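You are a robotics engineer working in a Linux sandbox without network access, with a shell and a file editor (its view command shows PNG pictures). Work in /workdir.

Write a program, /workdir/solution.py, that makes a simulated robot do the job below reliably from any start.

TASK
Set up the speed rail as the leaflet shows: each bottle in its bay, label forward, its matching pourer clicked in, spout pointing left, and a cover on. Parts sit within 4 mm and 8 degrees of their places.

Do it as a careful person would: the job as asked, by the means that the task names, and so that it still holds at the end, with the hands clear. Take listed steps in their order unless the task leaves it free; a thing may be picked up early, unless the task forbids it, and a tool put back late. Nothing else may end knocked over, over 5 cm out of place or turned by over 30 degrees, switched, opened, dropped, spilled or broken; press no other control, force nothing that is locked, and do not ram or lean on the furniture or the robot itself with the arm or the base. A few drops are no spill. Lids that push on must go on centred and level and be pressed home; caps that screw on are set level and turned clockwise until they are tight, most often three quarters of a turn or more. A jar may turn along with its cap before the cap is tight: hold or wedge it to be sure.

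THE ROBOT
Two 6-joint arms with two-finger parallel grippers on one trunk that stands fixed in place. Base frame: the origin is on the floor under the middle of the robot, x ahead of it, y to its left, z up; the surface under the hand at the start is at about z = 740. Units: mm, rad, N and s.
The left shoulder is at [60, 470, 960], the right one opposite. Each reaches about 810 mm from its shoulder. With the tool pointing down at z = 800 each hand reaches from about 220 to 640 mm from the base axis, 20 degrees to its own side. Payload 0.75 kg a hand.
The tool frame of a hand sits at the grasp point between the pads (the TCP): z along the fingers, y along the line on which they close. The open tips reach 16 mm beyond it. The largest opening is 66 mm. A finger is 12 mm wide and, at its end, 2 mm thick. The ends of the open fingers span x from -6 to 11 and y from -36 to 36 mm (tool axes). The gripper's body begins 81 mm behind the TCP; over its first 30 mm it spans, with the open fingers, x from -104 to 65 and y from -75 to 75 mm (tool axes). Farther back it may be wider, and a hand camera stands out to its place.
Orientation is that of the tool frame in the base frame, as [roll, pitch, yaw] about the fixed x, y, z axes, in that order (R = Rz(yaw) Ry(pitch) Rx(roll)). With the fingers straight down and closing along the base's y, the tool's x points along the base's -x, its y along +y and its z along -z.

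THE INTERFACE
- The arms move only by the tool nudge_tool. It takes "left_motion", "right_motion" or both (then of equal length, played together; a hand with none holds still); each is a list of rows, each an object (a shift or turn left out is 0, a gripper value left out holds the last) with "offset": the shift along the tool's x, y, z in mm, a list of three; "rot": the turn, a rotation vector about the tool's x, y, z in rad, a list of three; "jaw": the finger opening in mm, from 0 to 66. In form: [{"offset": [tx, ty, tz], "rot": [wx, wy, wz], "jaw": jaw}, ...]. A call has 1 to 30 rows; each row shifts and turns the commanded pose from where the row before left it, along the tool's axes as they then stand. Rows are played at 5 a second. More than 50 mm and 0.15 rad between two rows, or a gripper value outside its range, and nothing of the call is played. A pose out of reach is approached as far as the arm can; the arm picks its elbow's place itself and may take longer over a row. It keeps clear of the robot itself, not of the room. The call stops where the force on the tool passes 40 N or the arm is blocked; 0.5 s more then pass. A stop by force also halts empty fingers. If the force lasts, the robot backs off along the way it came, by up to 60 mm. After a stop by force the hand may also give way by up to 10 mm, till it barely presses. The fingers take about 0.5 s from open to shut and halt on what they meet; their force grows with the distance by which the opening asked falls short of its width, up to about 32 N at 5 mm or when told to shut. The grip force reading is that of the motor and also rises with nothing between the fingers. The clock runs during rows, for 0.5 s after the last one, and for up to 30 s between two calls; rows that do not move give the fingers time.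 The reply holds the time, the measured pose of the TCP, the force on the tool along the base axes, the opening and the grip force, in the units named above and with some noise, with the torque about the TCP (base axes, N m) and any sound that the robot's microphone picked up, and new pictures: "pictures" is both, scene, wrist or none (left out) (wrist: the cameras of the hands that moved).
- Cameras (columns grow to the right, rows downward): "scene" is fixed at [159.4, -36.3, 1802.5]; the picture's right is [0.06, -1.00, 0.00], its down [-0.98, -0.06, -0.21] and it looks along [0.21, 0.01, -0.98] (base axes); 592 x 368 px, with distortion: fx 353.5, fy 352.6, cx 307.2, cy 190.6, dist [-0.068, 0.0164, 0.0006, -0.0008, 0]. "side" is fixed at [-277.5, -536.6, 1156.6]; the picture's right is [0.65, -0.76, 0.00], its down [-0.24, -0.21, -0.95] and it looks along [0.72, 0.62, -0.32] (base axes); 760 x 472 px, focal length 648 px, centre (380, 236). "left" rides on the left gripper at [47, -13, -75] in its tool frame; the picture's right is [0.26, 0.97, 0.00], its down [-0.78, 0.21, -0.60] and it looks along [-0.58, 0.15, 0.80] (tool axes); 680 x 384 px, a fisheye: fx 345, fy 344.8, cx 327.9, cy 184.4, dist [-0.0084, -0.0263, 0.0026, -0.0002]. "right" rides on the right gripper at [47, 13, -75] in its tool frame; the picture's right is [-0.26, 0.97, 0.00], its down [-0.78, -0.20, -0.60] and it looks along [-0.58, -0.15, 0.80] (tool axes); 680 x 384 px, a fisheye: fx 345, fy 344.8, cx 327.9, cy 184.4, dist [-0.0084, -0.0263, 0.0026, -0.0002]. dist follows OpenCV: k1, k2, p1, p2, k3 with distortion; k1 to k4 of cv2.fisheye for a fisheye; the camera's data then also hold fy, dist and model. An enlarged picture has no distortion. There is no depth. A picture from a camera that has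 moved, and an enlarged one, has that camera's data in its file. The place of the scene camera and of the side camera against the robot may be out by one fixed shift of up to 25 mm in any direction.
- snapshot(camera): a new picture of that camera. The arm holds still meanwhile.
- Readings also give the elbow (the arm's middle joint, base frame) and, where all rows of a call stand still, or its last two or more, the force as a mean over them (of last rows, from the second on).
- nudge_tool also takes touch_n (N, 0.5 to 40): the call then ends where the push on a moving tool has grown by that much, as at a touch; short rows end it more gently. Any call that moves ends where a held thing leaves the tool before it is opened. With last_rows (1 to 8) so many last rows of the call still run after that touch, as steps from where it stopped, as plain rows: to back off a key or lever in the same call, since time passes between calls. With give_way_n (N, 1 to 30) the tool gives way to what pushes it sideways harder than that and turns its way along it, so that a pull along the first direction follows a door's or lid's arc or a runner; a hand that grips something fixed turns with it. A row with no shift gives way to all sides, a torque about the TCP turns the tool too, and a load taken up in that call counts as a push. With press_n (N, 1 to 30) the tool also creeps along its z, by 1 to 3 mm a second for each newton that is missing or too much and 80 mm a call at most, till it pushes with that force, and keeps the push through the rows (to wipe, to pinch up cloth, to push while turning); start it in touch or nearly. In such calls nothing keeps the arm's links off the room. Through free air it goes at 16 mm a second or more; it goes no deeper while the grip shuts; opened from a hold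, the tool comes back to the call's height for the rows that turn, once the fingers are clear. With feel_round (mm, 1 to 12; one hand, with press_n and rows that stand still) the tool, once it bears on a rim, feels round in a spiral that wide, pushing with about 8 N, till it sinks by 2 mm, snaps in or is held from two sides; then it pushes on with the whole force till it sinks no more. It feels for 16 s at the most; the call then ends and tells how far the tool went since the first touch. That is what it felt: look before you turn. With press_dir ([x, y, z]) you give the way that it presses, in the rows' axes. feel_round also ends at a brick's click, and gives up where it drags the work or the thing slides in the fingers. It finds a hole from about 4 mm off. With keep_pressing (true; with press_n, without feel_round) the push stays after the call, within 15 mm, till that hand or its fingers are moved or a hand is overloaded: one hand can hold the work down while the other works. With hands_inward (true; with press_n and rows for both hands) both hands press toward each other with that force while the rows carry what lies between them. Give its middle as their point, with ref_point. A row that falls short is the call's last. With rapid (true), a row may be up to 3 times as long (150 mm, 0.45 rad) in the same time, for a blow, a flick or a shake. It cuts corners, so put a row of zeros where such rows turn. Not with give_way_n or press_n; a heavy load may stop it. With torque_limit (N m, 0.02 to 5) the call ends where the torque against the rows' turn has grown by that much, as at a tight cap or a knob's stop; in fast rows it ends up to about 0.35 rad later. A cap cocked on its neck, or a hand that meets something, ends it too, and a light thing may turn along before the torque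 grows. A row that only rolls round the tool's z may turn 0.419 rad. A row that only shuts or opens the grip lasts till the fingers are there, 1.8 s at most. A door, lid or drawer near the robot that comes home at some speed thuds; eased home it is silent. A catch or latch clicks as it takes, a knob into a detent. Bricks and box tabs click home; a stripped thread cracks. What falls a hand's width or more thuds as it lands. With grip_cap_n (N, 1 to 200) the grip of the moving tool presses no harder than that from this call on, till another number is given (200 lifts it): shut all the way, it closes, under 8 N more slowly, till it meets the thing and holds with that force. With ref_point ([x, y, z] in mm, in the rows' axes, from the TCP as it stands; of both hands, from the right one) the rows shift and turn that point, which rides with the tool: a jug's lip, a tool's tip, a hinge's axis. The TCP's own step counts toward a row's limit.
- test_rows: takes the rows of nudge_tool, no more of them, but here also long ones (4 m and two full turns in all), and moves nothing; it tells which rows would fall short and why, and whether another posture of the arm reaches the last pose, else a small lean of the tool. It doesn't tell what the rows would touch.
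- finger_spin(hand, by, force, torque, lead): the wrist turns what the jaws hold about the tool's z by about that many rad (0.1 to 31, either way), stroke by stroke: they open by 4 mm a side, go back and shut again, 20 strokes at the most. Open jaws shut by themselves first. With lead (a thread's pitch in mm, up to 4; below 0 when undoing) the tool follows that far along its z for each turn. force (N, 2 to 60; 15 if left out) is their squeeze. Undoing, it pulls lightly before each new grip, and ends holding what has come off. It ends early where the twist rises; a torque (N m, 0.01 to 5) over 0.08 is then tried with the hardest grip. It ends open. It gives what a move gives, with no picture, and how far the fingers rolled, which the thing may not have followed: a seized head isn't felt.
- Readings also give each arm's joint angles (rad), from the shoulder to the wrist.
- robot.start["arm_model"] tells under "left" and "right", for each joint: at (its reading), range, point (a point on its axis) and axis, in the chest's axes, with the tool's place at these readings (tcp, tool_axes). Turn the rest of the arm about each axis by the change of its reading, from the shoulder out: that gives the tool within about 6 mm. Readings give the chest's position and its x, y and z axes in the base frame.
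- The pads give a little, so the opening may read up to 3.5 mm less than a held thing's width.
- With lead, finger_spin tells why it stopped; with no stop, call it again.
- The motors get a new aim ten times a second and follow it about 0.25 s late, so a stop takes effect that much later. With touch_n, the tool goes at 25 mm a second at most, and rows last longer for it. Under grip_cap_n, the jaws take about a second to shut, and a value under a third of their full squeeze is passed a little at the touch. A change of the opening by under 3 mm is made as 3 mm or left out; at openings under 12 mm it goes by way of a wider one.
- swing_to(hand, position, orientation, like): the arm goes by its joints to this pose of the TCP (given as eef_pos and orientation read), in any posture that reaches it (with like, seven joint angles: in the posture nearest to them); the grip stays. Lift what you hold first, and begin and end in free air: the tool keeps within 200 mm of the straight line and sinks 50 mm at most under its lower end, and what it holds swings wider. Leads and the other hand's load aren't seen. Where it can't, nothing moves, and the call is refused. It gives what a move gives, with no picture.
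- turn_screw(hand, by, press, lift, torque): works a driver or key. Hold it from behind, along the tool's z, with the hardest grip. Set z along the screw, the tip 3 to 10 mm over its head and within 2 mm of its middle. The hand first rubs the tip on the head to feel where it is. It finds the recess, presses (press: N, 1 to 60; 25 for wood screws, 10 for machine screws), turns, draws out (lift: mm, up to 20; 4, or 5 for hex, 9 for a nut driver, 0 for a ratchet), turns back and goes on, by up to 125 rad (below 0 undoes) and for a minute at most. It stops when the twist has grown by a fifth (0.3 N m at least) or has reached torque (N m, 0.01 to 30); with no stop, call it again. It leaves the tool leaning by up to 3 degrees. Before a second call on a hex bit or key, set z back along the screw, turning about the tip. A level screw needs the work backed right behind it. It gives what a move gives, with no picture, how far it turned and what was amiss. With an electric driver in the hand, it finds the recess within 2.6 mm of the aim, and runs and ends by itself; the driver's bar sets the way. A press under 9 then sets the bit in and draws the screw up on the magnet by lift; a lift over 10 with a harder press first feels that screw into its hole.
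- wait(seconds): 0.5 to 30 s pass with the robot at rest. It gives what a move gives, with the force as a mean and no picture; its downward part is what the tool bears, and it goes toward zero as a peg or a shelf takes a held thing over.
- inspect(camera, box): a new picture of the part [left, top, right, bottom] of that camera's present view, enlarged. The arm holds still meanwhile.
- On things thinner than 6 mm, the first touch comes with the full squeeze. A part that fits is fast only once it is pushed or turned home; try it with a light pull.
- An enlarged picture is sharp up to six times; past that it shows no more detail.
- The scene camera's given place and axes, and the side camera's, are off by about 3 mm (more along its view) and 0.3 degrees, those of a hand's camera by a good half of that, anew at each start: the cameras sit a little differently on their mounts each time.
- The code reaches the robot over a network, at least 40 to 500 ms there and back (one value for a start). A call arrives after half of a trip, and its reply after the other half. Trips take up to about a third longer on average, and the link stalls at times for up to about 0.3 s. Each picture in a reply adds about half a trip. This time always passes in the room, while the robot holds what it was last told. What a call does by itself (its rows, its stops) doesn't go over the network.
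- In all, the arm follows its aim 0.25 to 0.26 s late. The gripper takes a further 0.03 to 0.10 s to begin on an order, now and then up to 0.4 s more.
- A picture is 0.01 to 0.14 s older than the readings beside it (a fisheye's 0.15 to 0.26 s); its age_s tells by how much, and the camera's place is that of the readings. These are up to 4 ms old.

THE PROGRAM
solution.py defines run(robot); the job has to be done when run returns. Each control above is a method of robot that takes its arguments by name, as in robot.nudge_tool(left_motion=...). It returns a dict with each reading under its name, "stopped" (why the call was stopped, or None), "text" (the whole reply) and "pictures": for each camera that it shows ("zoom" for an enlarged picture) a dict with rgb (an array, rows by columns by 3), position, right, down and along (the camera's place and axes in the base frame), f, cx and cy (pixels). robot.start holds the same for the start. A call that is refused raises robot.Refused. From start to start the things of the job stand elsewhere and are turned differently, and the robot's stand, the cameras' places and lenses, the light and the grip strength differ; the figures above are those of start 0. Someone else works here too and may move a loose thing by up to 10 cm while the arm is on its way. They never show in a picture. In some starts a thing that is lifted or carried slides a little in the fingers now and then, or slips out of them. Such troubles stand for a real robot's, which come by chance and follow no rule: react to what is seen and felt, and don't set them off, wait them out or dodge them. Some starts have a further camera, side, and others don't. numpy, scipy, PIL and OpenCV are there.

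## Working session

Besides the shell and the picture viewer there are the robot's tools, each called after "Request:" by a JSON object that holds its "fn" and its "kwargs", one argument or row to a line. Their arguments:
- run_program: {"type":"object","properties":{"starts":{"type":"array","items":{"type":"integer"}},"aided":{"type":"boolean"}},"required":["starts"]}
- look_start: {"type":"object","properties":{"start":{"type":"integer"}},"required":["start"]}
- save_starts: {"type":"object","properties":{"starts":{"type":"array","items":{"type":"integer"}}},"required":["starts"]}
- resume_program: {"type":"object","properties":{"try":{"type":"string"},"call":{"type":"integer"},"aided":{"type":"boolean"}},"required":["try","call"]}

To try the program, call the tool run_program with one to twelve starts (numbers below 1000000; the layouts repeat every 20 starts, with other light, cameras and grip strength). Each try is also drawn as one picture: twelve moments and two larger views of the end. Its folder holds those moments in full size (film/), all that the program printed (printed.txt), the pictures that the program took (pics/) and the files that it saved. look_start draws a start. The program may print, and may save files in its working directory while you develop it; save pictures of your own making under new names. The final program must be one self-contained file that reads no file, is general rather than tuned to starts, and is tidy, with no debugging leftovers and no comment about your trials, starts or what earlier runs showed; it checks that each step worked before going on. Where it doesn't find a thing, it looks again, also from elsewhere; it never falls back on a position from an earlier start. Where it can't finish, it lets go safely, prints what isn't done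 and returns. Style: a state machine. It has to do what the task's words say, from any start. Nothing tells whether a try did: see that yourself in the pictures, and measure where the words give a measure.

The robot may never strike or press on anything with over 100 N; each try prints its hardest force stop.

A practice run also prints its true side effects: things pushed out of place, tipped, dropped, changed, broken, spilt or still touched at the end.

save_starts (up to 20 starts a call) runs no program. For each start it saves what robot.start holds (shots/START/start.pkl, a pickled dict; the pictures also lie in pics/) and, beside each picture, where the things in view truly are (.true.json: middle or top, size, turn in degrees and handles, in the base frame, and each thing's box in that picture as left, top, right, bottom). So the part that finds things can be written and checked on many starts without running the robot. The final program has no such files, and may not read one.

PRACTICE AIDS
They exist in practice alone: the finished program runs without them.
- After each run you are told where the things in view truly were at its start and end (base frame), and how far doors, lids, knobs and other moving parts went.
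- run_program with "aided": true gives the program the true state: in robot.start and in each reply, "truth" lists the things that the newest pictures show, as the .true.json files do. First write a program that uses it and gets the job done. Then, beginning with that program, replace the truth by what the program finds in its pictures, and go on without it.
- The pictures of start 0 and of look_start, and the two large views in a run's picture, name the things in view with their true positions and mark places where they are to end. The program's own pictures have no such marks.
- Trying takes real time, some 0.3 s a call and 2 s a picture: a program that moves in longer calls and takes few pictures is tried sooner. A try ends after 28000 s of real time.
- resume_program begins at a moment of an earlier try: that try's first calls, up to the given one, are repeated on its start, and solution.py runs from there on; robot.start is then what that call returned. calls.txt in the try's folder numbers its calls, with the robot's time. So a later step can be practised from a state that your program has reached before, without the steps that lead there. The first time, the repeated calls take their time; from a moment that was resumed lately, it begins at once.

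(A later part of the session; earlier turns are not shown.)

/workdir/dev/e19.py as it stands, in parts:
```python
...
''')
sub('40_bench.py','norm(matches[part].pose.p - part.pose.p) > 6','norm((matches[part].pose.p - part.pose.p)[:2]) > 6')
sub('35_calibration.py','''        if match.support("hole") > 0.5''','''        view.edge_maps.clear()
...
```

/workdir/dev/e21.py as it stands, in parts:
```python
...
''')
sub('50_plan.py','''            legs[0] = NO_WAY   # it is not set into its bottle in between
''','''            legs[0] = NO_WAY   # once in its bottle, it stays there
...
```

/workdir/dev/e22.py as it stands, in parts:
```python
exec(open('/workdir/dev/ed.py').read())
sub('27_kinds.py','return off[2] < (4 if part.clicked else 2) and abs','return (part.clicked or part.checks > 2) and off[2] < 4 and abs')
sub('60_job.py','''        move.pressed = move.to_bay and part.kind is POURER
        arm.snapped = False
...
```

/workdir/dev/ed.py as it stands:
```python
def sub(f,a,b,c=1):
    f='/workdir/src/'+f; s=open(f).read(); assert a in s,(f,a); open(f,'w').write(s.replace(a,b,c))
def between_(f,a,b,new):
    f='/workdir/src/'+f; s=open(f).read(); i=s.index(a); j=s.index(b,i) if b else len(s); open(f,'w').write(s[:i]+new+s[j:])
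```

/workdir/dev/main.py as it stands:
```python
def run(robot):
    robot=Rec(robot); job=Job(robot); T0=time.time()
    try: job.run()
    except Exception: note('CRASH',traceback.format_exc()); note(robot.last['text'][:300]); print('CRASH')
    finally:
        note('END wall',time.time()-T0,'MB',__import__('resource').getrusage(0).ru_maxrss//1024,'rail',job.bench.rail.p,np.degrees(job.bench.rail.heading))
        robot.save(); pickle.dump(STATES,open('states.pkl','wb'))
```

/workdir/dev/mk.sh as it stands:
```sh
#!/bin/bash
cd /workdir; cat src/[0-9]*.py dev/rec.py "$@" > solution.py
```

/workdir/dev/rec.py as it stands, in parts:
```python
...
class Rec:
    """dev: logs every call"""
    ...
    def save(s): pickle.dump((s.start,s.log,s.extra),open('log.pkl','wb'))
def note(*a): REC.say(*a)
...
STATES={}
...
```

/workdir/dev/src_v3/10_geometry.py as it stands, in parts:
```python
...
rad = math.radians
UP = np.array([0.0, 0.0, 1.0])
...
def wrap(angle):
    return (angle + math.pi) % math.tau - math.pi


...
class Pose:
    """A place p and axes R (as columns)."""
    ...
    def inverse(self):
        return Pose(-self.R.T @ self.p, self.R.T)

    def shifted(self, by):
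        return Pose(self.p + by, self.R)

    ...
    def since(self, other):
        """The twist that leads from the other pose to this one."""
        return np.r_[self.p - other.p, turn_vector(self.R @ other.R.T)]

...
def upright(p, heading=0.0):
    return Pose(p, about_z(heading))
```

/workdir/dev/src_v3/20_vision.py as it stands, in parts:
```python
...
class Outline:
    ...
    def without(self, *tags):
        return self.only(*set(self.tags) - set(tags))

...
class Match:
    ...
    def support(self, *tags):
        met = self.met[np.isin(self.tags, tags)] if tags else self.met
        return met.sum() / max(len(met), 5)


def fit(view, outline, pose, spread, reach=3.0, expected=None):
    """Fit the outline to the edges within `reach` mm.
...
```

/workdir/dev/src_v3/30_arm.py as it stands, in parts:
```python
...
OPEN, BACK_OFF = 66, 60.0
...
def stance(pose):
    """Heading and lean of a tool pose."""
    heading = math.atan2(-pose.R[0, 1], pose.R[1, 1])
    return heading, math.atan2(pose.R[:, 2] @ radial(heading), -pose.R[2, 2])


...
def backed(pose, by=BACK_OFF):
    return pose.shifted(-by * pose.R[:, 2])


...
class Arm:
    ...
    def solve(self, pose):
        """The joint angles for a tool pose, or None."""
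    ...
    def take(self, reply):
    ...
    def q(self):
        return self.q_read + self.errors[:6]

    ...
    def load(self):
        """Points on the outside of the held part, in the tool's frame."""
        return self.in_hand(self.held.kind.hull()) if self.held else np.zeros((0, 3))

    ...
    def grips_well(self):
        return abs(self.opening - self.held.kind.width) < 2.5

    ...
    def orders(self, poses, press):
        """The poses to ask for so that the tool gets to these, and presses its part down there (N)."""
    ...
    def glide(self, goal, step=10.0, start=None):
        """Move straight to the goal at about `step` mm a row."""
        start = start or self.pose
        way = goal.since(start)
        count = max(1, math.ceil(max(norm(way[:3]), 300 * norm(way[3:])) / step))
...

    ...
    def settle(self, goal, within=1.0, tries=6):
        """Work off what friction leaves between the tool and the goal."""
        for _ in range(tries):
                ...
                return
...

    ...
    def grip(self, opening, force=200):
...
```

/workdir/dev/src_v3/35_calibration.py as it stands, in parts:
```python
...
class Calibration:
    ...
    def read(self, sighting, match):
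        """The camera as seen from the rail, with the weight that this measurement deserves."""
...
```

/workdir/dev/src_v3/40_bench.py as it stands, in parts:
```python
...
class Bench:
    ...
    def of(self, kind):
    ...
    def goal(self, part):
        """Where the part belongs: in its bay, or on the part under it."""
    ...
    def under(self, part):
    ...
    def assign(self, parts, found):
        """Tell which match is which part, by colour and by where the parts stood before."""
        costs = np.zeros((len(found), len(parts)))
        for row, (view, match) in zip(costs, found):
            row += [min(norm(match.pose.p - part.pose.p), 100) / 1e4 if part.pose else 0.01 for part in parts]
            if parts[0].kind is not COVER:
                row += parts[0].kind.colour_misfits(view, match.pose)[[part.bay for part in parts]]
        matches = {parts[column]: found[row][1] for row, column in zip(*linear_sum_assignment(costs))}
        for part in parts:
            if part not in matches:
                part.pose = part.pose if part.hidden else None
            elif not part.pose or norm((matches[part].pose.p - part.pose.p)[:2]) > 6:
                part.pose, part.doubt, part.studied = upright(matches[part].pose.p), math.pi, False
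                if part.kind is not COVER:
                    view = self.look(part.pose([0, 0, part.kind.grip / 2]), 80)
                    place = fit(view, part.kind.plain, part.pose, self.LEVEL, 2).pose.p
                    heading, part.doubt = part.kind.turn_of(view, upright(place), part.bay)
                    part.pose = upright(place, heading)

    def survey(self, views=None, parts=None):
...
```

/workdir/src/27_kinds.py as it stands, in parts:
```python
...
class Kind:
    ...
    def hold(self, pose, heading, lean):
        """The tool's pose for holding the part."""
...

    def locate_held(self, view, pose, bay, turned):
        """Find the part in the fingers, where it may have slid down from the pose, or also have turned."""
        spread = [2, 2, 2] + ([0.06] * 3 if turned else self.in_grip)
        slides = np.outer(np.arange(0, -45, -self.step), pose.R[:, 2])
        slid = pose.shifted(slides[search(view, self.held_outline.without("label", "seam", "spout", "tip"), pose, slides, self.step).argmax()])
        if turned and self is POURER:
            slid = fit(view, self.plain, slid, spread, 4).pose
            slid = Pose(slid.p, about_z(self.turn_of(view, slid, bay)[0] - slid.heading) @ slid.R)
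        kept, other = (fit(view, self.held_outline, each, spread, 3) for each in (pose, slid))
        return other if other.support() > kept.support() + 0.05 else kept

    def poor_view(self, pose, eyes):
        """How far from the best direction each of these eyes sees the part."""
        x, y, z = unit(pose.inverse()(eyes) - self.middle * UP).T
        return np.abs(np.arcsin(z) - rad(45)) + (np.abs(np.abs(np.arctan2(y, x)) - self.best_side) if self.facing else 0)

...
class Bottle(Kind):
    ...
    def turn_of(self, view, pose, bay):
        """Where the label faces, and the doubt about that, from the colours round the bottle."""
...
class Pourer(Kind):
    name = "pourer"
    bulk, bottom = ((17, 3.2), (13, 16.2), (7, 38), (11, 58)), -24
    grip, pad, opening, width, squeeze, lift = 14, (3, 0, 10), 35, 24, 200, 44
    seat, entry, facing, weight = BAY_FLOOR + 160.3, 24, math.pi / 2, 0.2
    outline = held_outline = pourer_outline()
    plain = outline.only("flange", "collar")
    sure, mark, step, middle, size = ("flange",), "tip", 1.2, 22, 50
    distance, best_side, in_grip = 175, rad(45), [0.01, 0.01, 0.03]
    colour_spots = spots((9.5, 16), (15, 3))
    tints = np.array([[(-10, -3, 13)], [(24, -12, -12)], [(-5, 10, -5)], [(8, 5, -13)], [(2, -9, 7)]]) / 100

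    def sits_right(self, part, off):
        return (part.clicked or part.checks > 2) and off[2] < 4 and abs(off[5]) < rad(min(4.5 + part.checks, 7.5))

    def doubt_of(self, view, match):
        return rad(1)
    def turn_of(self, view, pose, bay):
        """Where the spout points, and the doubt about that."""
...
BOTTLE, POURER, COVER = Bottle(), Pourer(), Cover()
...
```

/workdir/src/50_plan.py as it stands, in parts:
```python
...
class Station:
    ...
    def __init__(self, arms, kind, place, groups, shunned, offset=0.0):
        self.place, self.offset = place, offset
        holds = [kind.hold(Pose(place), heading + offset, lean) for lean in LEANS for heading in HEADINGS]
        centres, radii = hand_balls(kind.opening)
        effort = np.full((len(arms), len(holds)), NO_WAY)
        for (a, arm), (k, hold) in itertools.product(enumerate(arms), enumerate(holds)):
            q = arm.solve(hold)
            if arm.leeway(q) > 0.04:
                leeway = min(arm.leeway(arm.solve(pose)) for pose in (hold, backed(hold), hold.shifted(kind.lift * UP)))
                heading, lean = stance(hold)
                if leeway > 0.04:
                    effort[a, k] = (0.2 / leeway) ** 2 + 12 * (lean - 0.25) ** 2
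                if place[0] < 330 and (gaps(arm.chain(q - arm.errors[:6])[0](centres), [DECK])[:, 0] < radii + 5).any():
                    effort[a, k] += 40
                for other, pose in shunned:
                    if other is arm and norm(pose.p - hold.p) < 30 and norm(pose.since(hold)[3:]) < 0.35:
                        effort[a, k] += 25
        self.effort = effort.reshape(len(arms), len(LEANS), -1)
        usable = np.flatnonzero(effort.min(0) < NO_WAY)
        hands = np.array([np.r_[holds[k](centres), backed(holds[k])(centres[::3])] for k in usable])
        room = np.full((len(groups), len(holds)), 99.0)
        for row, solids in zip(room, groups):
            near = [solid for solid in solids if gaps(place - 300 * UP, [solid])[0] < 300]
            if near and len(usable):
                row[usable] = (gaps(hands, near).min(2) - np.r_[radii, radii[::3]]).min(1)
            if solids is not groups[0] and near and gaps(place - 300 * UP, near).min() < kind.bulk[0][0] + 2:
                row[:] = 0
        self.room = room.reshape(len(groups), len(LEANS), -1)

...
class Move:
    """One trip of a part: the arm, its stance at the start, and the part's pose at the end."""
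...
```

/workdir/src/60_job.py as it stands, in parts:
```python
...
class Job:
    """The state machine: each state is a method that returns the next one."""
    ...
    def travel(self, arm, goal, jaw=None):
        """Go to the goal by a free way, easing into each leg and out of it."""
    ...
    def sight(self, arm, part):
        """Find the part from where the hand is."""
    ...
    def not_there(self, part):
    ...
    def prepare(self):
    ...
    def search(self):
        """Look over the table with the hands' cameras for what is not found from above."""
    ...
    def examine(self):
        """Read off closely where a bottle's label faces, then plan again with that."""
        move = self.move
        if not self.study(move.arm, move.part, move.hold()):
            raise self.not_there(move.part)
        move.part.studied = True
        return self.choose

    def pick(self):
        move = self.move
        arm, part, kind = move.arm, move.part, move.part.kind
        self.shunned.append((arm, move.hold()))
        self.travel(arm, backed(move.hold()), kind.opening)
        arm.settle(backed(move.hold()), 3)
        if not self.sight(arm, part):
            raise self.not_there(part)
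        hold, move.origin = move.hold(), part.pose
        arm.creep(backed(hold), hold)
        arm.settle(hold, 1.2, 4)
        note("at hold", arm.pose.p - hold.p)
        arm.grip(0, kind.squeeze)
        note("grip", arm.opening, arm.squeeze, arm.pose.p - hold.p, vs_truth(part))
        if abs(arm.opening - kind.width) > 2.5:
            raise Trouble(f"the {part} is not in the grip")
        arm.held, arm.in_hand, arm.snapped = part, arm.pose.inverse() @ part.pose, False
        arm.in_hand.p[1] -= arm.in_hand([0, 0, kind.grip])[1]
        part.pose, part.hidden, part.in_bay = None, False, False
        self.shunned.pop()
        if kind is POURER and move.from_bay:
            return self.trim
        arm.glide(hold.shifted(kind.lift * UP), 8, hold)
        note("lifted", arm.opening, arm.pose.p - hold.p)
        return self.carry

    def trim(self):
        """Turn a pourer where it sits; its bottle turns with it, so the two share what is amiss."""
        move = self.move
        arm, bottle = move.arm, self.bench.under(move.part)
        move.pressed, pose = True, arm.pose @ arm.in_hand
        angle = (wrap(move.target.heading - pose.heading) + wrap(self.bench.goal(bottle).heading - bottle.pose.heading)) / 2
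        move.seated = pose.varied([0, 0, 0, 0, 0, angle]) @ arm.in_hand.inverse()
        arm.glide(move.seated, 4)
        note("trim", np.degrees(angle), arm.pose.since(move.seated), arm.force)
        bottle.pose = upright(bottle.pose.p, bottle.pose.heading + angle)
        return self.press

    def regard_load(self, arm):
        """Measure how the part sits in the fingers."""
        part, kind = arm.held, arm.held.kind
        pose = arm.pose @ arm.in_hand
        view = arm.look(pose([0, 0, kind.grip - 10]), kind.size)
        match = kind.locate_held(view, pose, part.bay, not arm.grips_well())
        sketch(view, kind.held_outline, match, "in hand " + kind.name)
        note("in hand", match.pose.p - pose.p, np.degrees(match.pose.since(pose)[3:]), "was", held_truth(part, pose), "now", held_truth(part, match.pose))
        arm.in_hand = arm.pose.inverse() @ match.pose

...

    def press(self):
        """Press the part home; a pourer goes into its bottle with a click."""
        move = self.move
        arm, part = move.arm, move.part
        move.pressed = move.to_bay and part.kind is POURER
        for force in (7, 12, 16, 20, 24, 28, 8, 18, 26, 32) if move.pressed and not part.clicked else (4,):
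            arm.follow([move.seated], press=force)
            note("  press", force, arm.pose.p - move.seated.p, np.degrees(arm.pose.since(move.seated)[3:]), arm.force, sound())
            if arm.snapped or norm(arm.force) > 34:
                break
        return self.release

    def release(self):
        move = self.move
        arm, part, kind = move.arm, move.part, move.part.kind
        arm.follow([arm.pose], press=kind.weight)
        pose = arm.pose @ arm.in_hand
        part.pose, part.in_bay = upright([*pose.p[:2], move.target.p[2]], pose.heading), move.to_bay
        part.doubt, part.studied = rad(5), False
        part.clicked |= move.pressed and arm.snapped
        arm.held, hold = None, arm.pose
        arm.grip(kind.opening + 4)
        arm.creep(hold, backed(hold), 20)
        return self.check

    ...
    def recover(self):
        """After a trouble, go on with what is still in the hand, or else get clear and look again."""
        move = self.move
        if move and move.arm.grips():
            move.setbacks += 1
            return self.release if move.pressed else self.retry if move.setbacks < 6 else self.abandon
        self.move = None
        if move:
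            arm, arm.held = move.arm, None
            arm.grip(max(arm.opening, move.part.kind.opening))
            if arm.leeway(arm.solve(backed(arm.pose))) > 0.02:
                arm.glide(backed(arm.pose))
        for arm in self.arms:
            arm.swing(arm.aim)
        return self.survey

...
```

```bash
cd /workdir; cat > dev/e23.py <<'E'
exec(open('/workdir/dev/ed.py').read())
sub('60_job.py','arm.grip(max(arm.opening, move.part.kind.opening))','arm.grip(min(max(arm.opening, move.part.kind.opening), OPEN))')
sub('40_bench.py','''                    heading, part.doubt = part.kind.turn_of(view, upright(place), part.bay)
                    part.pose = upright(place, heading)
''','''                    heading, doubt = part.kind.turn_of(view, upright(place), part.bay)
                    part.pose, part.doubt = upright(place, heading), doubt + rad(5)
''')
sub('60_job.py','''        """Read off closely where a bottle's label faces, then plan again with that."""''','''        """Read off closely where a label or a spout faces, then plan again with that."""''')
sub('60_job.py','''        self.shunned.append((arm, move.hold()))
        self.travel(arm, backed(move.hold()), kind.opening)
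        arm.settle(backed(move.hold()), 3)
        if not self.sight(arm, part):
            raise self.not_there(part)
''','''        self.shunned.append((arm, move.hold()))
        self.travel(arm, backed(move.hold()), kind.opening)
        arm.settle(backed(move.hold()), 3)
        if not self.sight(arm, part):
            raise self.not_there(part)
        if kind.facing and not part.studied and max(3 * part.doubt, abs(wrap(part.pose.heading - move.origin.heading))) > rad(10):
            self.shunned.pop()
            return self.examine
''')
between_('60_job.py','''    def trim(self):''','''    def regard_load''','')
sub('60_job.py','''        if kind is POURER and move.from_bay:
            return self.trim
''','''        if kind is POURER and move.from_bay:
            move.seated, move.pressed = arm.pose, True
            return self.trim
''')
sub('60_job.py','''                return self.press
            note("STUCK"''','''                return self.trim if kind is POURER and move.to_bay else self.press
            note("STUCK"''')
sub('60_job.py','''    def press(self):''','''    def trim(self):
        """Turn a pourer true where it sits. After the click its bottle turns with it, and they share what is amiss."""
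        move = self.move
        arm, bottle = move.arm, self.bench.under(move.part)
        self.regard_load(arm)
        pose = arm.pose @ arm.in_hand
        angle = wrap(move.target.heading - pose.heading)
        if move.part.clicked:
            angle = (angle + wrap(self.bench.goal(bottle).heading - bottle.pose.heading)) / 2
            bottle.pose = upright(bottle.pose.p, bottle.pose.heading + angle)
        if move.part.clicked or abs(angle) > rad(3):
            move.seated = upright(pose.p, angle) @ Pose(-pose.p) @ move.seated
            arm.glide(move.seated, 4)
            note("trim", np.degrees(angle), arm.pose.since(move.seated), arm.force)
        return self.press

    def press(self):''')
sub('27_kinds.py','[0.01, 0.01, 0.03]','[0.01, 0.01, 0.05]')
sub('50_plan.py','''                leeway = min(arm.leeway(arm.solve(pose)) for pose in (hold, backed(hold), hold.shifted(kind.lift * UP)))
                heading, lean = stance(hold)
                if leeway > 0.04:
                    effort[a, k] = (0.2 / leeway) ** 2 + 12 * (lean - 0.25) ** 2
''','''                lifted = arm.solve(hold.shifted(kind.lift * UP))
                leeway = min(map(arm.leeway, (q, lifted, arm.solve(backed(hold)))))
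                if leeway > 0.04:
                    strain = 600 * kind.weight * max(0, 0.85 - min(q[2], lifted[2])) ** 2
                    effort[a, k] = (0.2 / leeway) ** 2 + 12 * (stance(hold)[1] - 0.25) ** 2 + strain
''')
E
python dev/e23.py; python dev/tr.py 022_start8 "green pourer" 622 645 | cut -c1-170; grep -n "^\[6[1-4][0-9]\]" runs/022_start8/out.txt | cut -c1-170 | head -20; grep -n "^ *6[23][0-9]" runs/022_start8/calls.txt | cut -c1-150 | head -20
```

```text
622 inspect left None None [([262.0, 183.0, 789.0], 0.0, 0)] []
623 nudge_tool  34.8 66.0 [([262.0, 183.0, 789.0], 0.0, 0)] []
624 nudge_tool  34.8 66.0 [([262.0, 183.0, 789.0], 0.0, 0)] []
625 nudge_tool  34.8 66.0 [([262.0, 183.0, 789.0], 0.0, 0)] []
626 nudge_tool  34.8 66.0 [([262.0, 183.0, 789.0], 0.0, 0)] []
627 nudge_tool  34.8 66.0 [([262.0, 183.0, 789.0], 0.0, 0)] []
628 nudge_tool  24.0 66.0 [([262.0, 183.0, 789.0], 0.0, 0)] []
629 nudge_tool  6.9 66.0 [([262.0, 185.0, 808.0], 63.0, 1)] []
630 nudge_tool  6.9 66.0 [([376.0, 59.0, 925.0], -68.0, 1)] []
631 nudge_tool  6.9 66.0 [([384.0, 52.0, 932.0], -77.0, 1)] []
632 nudge_tool  6.9 66.0 [([384.0, 52.0, 933.0], -77.0, 1)] []
633 inspect left None None [([384.0, 52.0, 933.0], -77.0, 1)] []
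634 nudge_tool  6.9 66.0 [([463.0, -10.0, 941.0], -27.0, 2)] []
635 nudge_tool  6.9 66.0 [([463.0, -10.0, 941.0], -27.0, 2)] []
636 nudge_tool  34.8 66.0 [([334.0, 61.0, 765.0], 38.0, 61)] ['heard: thud']
637 nudge_tool  34.8 66.0 [([334.0, 61.0, 765.0], 38.0, 61)] []
638 swing_to  34.8 66.0 [([334.0, 61.0, 765.0], 38.0, 61)] []
639 swing_to  34.8 66.0 [([334.0, 61.0, 765.0], 38.0, 61)] []
640 nudge_tool  66.0 66.0 [([334.0, 61.0, 765.0], 38.0, 61)] []
641 nudge_tool  66.0 66.0 [([334.0, 61.0, 765.0], 38.0, 61)] []
642 inspect scene None None [([334.0, 61.0, 765.0], 38.0, 61)] []
643 inspect scene None None [([334.0, 61.0, 765.0], 38.0, 61)] []
644 inspect scene None None [([334.0, 61.0, 765.0], 38.0, 61)] []
645 inspect scene None None [([334.0, 61.0, 765.0], 38.0, 61)] []
237:[620] missing []
238:[620] MOVE lime pourer left [ 60.   24.  -89.6] [255.87 184.   772.06] [454.15  -6.49 904.3 ] True
239:[622]   see pourer 1 flange0.85 collar0.65 spout0.83 tip0.73
240:[622] sight 1.0 lime pourer: [-7.59  0.21  0.1 ] -0±0
241:[627] at hold [ 0.56 -0.23 -0.34]
242:[628] grip 24.0 33.0 [ 0.98  0.51 -0.81] lime pourer: [-7.59  0.21  0.1 ] -0±0
243:[629] lifted 6.9 [-0.38  1.75 42.65]
244:[633]   see bottle 2 body0.82 shoulder0.34 level0.60 drink0.39 neck0.19 label0.87 seam0.98
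245:[633] sight 1.81 lime bottle: [-6.09  1.18  0.59] 0±2
246:[635] TROUBLE carry the lime pourer has slipped 
620:620 1053.1 s inspect
621:621 1061.1 s nudge_tool
622:622 1061.7 s inspect
623:623 1063.3 s nudge_tool
624:624 1064.6 s nudge_tool
625:625 1066.0 s nudge_tool
626:626 1067.3 s nudge_tool
627:627 1068.6 s nudge_tool
628:628 1070.3 s nudge_tool
629:629 1072.5 s nudge_tool
630:630 1079.5 s nudge_tool
631:631 1081.6 s nudge_tool
632:632 1082.7 s nudge_tool
633:633 1083.2 s inspect
634:634 1087.9 s nudge_tool
635:635 1089.1 s nudge_tool
636:636 1090.8 s nudge_tool
637:637 1093.3 s nudge_tool
638:638 1094.5 s swing_to
639:639 1095.7 s swing_to
```

```bash
cd /workdir; cat > dev/resume.py <<'E'
def up(p): return None if p is None else Pose(*p)
def restored(robot,run,n):
    now=robot.start; robot=Rec(robot); robot.last=now
    robot.start=pickle.load(open(f'/workdir/runs/{run}/log.pkl','rb'))[0]
    ST=pickle.load(open(f'/workdir/runs/{run}/states.pkl','rb')); S=ST[max(k for k in ST if k<=n)][1]
    job=Job(robot); b=job.bench
    b.rail,b.leaflet,b.block,b.correction=map(up,(S['rail'],S['leaflet'],S['block'],S['corr']))
    for p,(ps,d,i,dn) in zip(b.parts,S['parts']): p.pose,p.doubt,p.in_bay,p.done=up(ps),d,i,dn; p.clicked=dn and p.kind is POURER
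    for a,e in zip(job.arms,S['errors']): a.errors=e; a.take(now); a.aim=a.orders([a.pose],0)[0]
    return robot,job
def go(robot,job,first):
    T0=time.time(); job.prepare=lambda: first; job.prepare.__name__='resume'
    try: job.run()
    except Exception: note('CRASH',traceback.format_exc()); print('CRASH')
    finally: note('END wall',time.time()-T0); robot.save(); pickle.dump(STATES,open('states.pkl','wb'))
E
cat > dev/main_r1.py <<'E'
def run(robot):
    robot,job=restored(robot,'022_start8',622)
    part=job.bench.of(POURER)[2]; arm=job.arms[0]
    job.move=m=Move(part,arm,rad(60),rad(24),job.bench.goal(part),True)
    arm.held,arm.in_hand=part,m.hold().inverse()@part.pose; part.pose=None
    for p in job.bench.of(COVER): p.done=True
    go(robot,job,job.recover)
E
dev/mk.sh dev/resume.py dev/main_r1.py
```

```text
(no output)
```

Request:
{"fn": "resume_program", "kwargs": {
  "try": "022_start8",
  "call": 629,
  "aided": true
}}

```text
start 8: the program ran to its end; ended at 1191 s after 87 calls; force stops 0; side effects: none; picture: runs/026_start8/film.png
truly, at the start (base frame, mm): gin batch bottle middle [569.0, -274.0, 820.0], turned 94.0 degrees; dust cover middle [262.0, -121.0, 771.0], turned 110.0 degrees; rum batch bottle middle [382.0, 271.0, 820.0], turned -13.0 degrees; dust cover middle [324.0, -136.0, 771.0], turned -41.0 degrees; lime batch bottle middle [469.0, -298.0, 820.0], turned 164.0 degrees; dust cover middle [231.0, -213.0, 771.0], turned 85.0 degrees; syrup batch bottle middle [517.0, 287.0, 820.0], turned -140.0 degrees; dust cover middle [395.0, -281.0, 771.0], turned 146.0 degrees; berry batch bottle middle [294.0, 334.0, 820.0], turned 106.0 degrees; dust cover middle [262.0, -290.0, 771.0], turned -131.0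 degrees; blue pourer middle [290.0, 82.0, 789.0], turned -45.0 degrees; red pourer middle [316.0, -19.0, 789.0], turned -125.0 degrees; green pourer middle [264.0, 183.0, 789.0], turned 0.0 degrees; yellow pourer middle [277.0, 133.0, 789.0], turned -75.0 degrees; purple pourer middle [303.0, 32.0, 789.0], turned -95.0 degrees; pourer block middle [290.0, 82.0, 756.0], turned -75.0 degrees
truly, at the end (base frame, mm): gin batch bottle middle [462.0, 158.0, 824.0], turned -91.0 degrees; dust cover middle [262.0, -121.0, 771.0], turned 110.0 degrees; rum batch bottle middle [462.0, 74.0, 824.0], turned -88.0 degrees; dust cover middle [324.0, -136.0, 771.0], turned -41.0 degrees; lime batch bottle middle [461.0, -8.0, 824.0], turned -90.0 degrees; dust cover middle [231.0, -213.0, 771.0], turned 85.0 degrees; syrup batch bottle middle [461.0, -95.0, 824.0], turned -90.0 degrees; dust cover middle [395.0, -281.0, 771.0], turned 146.0 degrees; berry batch bottle middle [461.0, -179.0, 824.0], turned -91.0 degrees; dust cover middle [262.0, -290.0, 771.0], turned -131.0 degrees; blue pourer middle [462.0, 158.0, 921.0], turned -90.0 degrees; red pourer middle [462.0, 74.0, 921.0], turned -89.0 degrees; green pourer middle [461.0, -8.0, 921.0], turned -93.0 degrees; yellow pourer middle [461.0, -95.0, 921.0], turned -89.0 degrees; purple pourer middle [461.0, -179.0, 921.0], turned -91.0 degrees; ice strainer middle [250.0, 600.0, 765.0], turned 90.0 degrees
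truly, parts that move: light switch rocker turns from -7 (shut) to 7 (open) degrees: 7 at the start, 7 to 7 on the way, 7 at the end
```

```bash
cd /workdir; cut -c1-170 runs/026_start8/out.txt | head -60; cat dev/sk.py; python dev/sk.py 026_start8 0 90 380 4
```

```text
[2]   see in hand pourer flange0.80 collar0.63 spout0.26
[2] in hand [ -0.15  -0.77 -21.46] [ -2.21  -0.15 -85.53] was [-8.05 -0.   22.84] -62.7 tilt 1 now [-8.2  -0.77  1.38] -148.3 tilt 1
[7]   see in hand pourer flange0.83 collar0.60 spout0.40
[7] in hand [-0.28  0.21  0.07] [-0.24 -0.89 -6.63] was [-7.66 -0.22  1.71] -148.6 tilt 1 now [-7.94 -0.01  1.78] -155.2 tilt 1
[10] entry [0.27 0.18 0.55]
[11]   down 21.0 [0.14 0.16 0.45] [ 0.4 -2.   2.7] 
[12]   down 14.0 [0.61 0.54 0.13] [ 0.2 -1.6  3.8] 
[13]   down 7.0 [ 0.7   0.54 -0.27] [ 0.4 -1.4  3.2] 
[14]   down 0.0 [ 0.93 -0.07  1.13] [-1.2  2.2  9.1] 
[15]   press 4 [0.71 0.12 0.9 ] [ 0.01 -0.15 -0.11] [ 0.1 -0.3 15.5] 
[25]   see pourer 6 flange0.91 collar0.68 spout0.86 tip0.48
[25] sight 6.04 lime pourer: [-7.86  0.28  1.04] -155±5
[28]   see pourer 1 flange0.93 collar0.70 spout0.62 tip0.94
[28] sight 1.0 lime pourer: [-8.23 -0.37  0.83] 1±1
[40] missing []
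[40] MOVE lime pourer left [ 100.     24.   -159.59] [256.77 184.63 773.13] [454.15  -6.49 904.3 ] True
[42]   see pourer 1 flange0.92 collar0.61 spout0.83 tip0.91
[42] sight 1.0 lime pourer: [-7.85 -0.86  0.97] 1±1
[47] at hold [ 0.25 -0.58  0.42]
[48] grip 24.0 33.6 [ 0.71  0.07 -0.38] lime pourer: [-7.85 -0.86  0.97] 1±1
[49] lifted 24.0 [-0.27  0.38 42.04]
[53]   see bottle 2 body0.82 shoulder0.36 level0.62 drink0.41 neck0.19 label0.87 seam0.98
[53] sight 1.83 lime bottle: [-6.76  1.67  1.17] 0±2
[56]   see in hand pourer flange0.94 collar0.51 spout0.81 tip0.80
[56] in hand [-0.86 -0.43  0.07] [0.27 0.25 1.75] was [-6.76  1.87  2.61] 0.5 tilt 0 now [-7.62  1.44  2.68] 2.3 tilt 0
[59] entry [-0.1   0.26 -1.25]
[60]   down 21.0 [1.45 1.52 2.7 ] [-1.4  1.6  0.5] 
[61]   down 14.0 [ 0.7  -0.07  4.5 ] [ 0.7 -1.3  4.1] 
[62]   down 7.0 [ 0.63 -0.18  4.74] [ 1.  -1.9  3.2] 
[63]   down 0.0 [ 0.45 -0.01  4.84] [ 1.9 -2.6  3.5] 
[64]   see in hand pourer flange0.80 collar0.53 spout0.86 tip0.71
[64] in hand [-0.07  0.   -0.1 ] [-0.11  0.07  0.16] was [-7.25  1.53  2.85] 2.7 tilt 0 now [-7.32  1.53  2.75] 2.8 tilt 0
[65]   press 7 [0.02 0.64 2.96] [ 0.16 -0.05 -0.04] [-4.6  4.7  9.7] 
[66]   press 12 [-0.44  0.92  2.88] [ 0.49 -0.25 -0.28] [ 3.3 -4.3 16.2] 
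[67]   press 16 [-1.21  1.59  2.13] [ 0.79 -0.15 -0.26] [ 5.8 -7.  21.6] heard: snap
[75]   see pourer 1 flange0.92 collar0.68 spout0.83 tip0.87
[75] sight 1.0 lime pourer: [-7.15  1.51  1.69] 1±1
[75] CHECK lime pourer [-0.39  0.83  1.69] -2.07 ([461.0, -8.0, 904.3], 87.0, 0)
[87] missing []
[87] END wall 88.97
import sys,glob,cv2,numpy as np
# usage: sk.py run first last [size] [cols]
run=sys.argv[1]; a,b=int(sys.argv[2]),int(sys.argv[3]); S=int(sys.argv[4]) if len(sys.argv)>4 else 380; C=int(sys.argv[5]) if len(sys.argv)>5 else 5
fs=[f for f in sorted(glob.glob(f'/workdir/runs/{run}/sk/*.jpg')) if a<=int(f.split('/')[-1][:4])<=b]
sys.path.insert(0,'/workdir/dev'); from plot import grid
def fitin(im): k=S/max(im.shape[:2]); return cv2.resize(im,None,fx=k,fy=k,interpolation=cv2.INTER_AREA)
grid([fitin(cv2.imread(f)) for f in fs],C); print(len(fs))
9
```

View /workdir/dev/a.png

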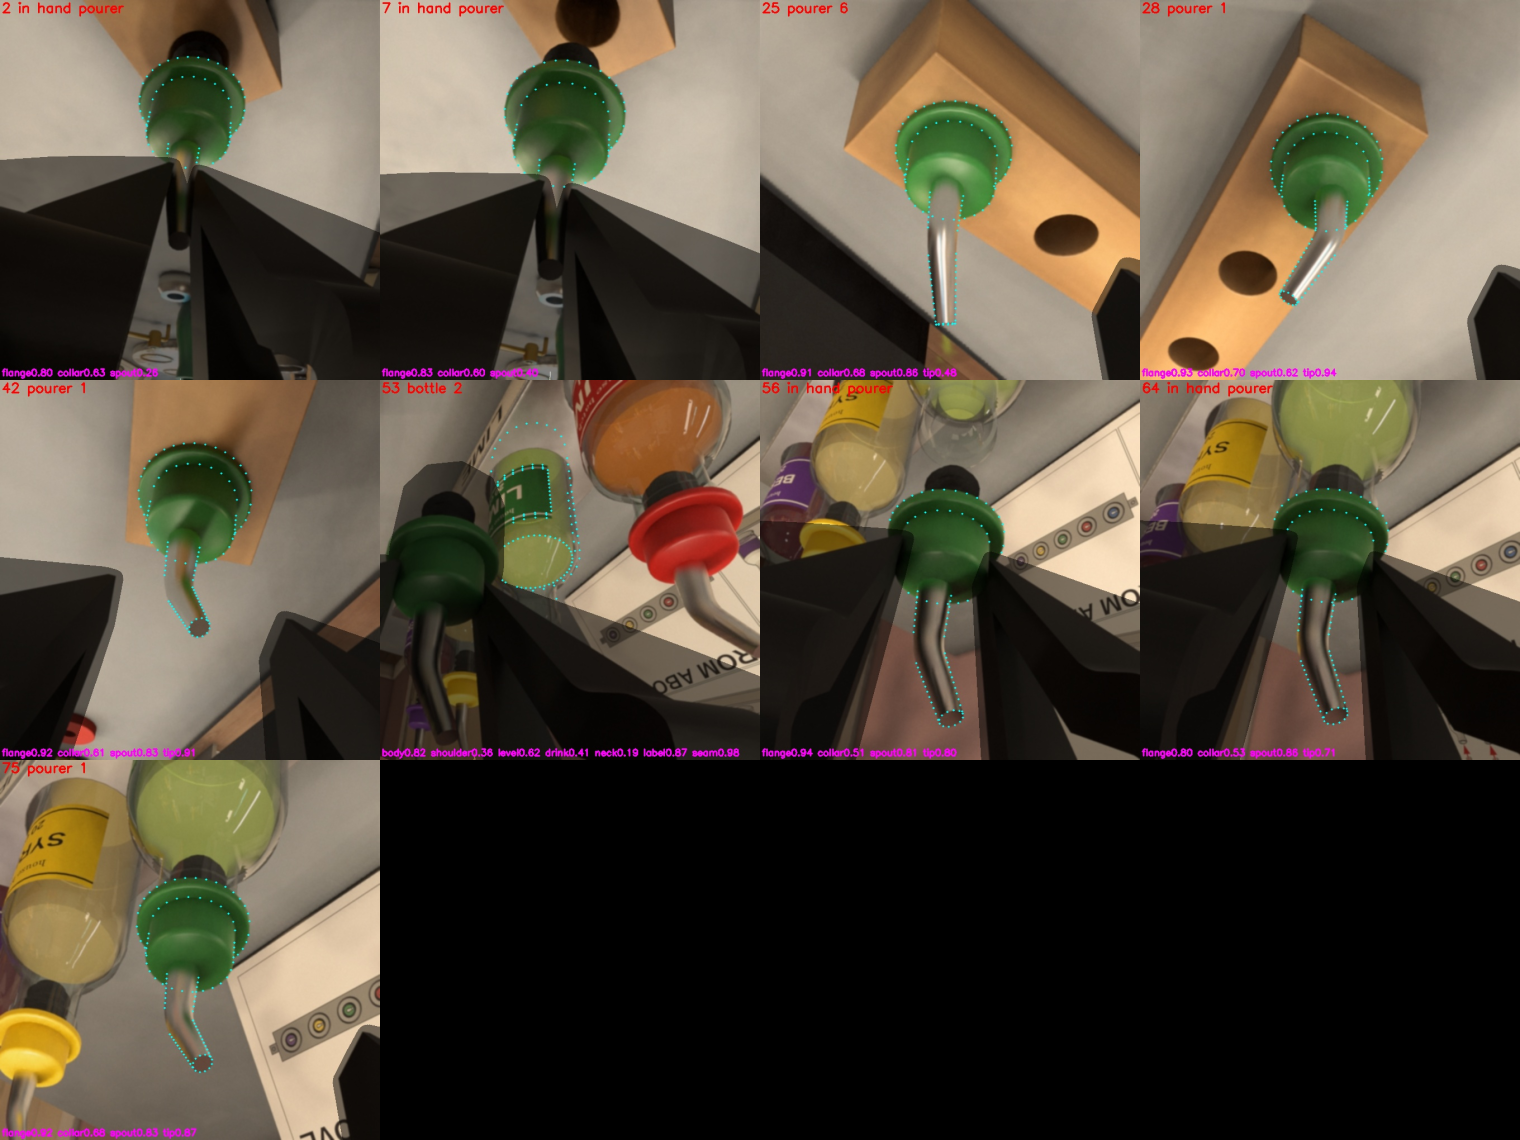

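```bash
cd /workdir; python - <<'E'
import glob,re,numpy as np
np.set_printoptions(precision=2,suppress=True,linewidth=160)
o={}
for d in sorted(glob.glob('runs/02[3-5]*/out.txt')):
    L=open(d).read().split('\n')
    for a,l in zip(L,L[1:]):
        m=re.search(r'in hand \[(.*?)\] \[(.*?)\] was \[(.*?)\] (\S+) tilt (\S+) now \[(.*?)\] (\S+)',l)
        if m:
            k=re.search(r'in hand (\w+)',a)[1]
            o.setdefault(k,[]).append([*map(float,m[1].split()),*map(float,m[2].split()),float(m[4]),float(m[7]),float(m[5])])
for k,x in o.items():
    x=np.array(x); print(k,len(x),'shift sd',x[:,:3].std(0),'mean',x[:,:3].mean(0),'max',np.abs(x[:,:3]).max(0),'tilt',np.percentile(x[:,8],[50,90,100]))
    if k!='cover':
        ok=np.abs(x[:,6])<3; print('  yaw was',x[ok,6].mean(),x[ok,6].std(),'now',x[ok,7].mean(),x[ok,7].std(),'delta',x[ok,5].std(),np.abs(x[ok,5]).max()); print(x[~ok])
E
```

```text
bottle 142 shift sd [0.77 0.74 0.52] mean [-0.29  0.17  0.25] max [2.09 2.04 1.57] tilt [1. 1. 6.]
  yaw was -0.0920863309352518 0.6116453512554781 now -0.09568345323741008 0.602974700734786 delta 0.0299427537243188 0.17
[[-0.22  0.53 -0.54 -0.14 -0.17 -0.   -4.   -4.    1.  ]
 [-0.84  0.82 -0.36  0.06 -0.01 -0.01  5.5   5.5   1.  ]
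 [-0.69  0.23  0.21  0.04  0.19 -0.   -3.2  -3.3   1.  ]]
pourer 96 shift sd [0.71 0.82 0.84] mean [-0.08 -0.    0.48] max [2.55 2.95 4.03] tilt [ 0.  1. 10.]
  yaw was 0.5444444444444444 1.121022460981354 now 0.26 1.1296803874449524 delta 0.9631370042153343 2.81
[[-0.11 -0.76  1.41 -0.14 -0.42 -0.95  3.1   2.1   0.  ]
 [-1.28  1.67  0.82  0.24 -0.06 -4.42  5.9   1.5   1.  ]
 [ 0.81 -0.06  0.39 -0.37  0.09  0.06  3.    3.1   0.  ]
 [-0.4  -0.28  0.41 -0.03  0.15 -1.94  3.2   1.3   0.  ]
 [-0.25  0.36  0.22 -0.08 -0.09 -3.19  4.7   1.5   0.  ]
 [ 2.55 -2.95  0.03  0.82 -0.41  4.38 -4.8  -0.4   1.  ]]
cover 86 shift sd [1.02 0.85 1.29] mean [-0.4   0.34  0.12] max [3.53 3.13 3.86] tilt [0. 1. 2.]
```

```bash
cd /workdir; cat > dev/e24.py <<'E'
exec(open('/workdir/dev/ed.py').read())
between_('27_kinds.py','''    def locate_held''','''    def poor_view''','''    def locate_held(self, view, pose, slipped):
        """Find the part in the fingers, where it may have slid down from the pose; after a slip it may face any way."""
        turned = self.held_outline.without("label", "seam", "spout", "tip")
        outline, spread = (turned, [2, 2, 2, 0.06, 0.06, 0.002]) if slipped else (self.held_outline, [2, 2, 2, *self.in_grip])
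        slides = np.outer(np.arange(0, -45, -self.step), pose.R[:, 2])
        slid = pose.shifted(slides[search(view, turned, pose, slides, self.step).argmax()])
        kept, other = (fit(view, outline, each, spread, 3) for each in (pose, slid))
        return other if other.support() > kept.support() + 0.05 else kept

''')
sub('60_job.py','kind.locate_held(view, pose, part.bay, not arm.grips_well())','kind.locate_held(view, pose, not arm.grips_well())')
sub('60_job.py','part.doubt, part.studied = rad(5), False','part.doubt, part.studied = rad(5) if arm.grips_well() else math.pi, False')
E
python dev/e24.py; dev/mk.sh dev/main.py; cat > dev/sum.sh <<'E'
#!/bin/bash
for d in /workdir/runs/$1_start*; do echo "== $(basename $d) $(grep -c MOVE $d/out.txt) moves"; grep "TROUBLE\|CRASH\|STUCK\|missing \['\|trim\|searched" $d/out.txt | cut -c1-${2:-150} | head -12; done
E
chmod +x dev/sum.sh
```

```text
(no output)
```

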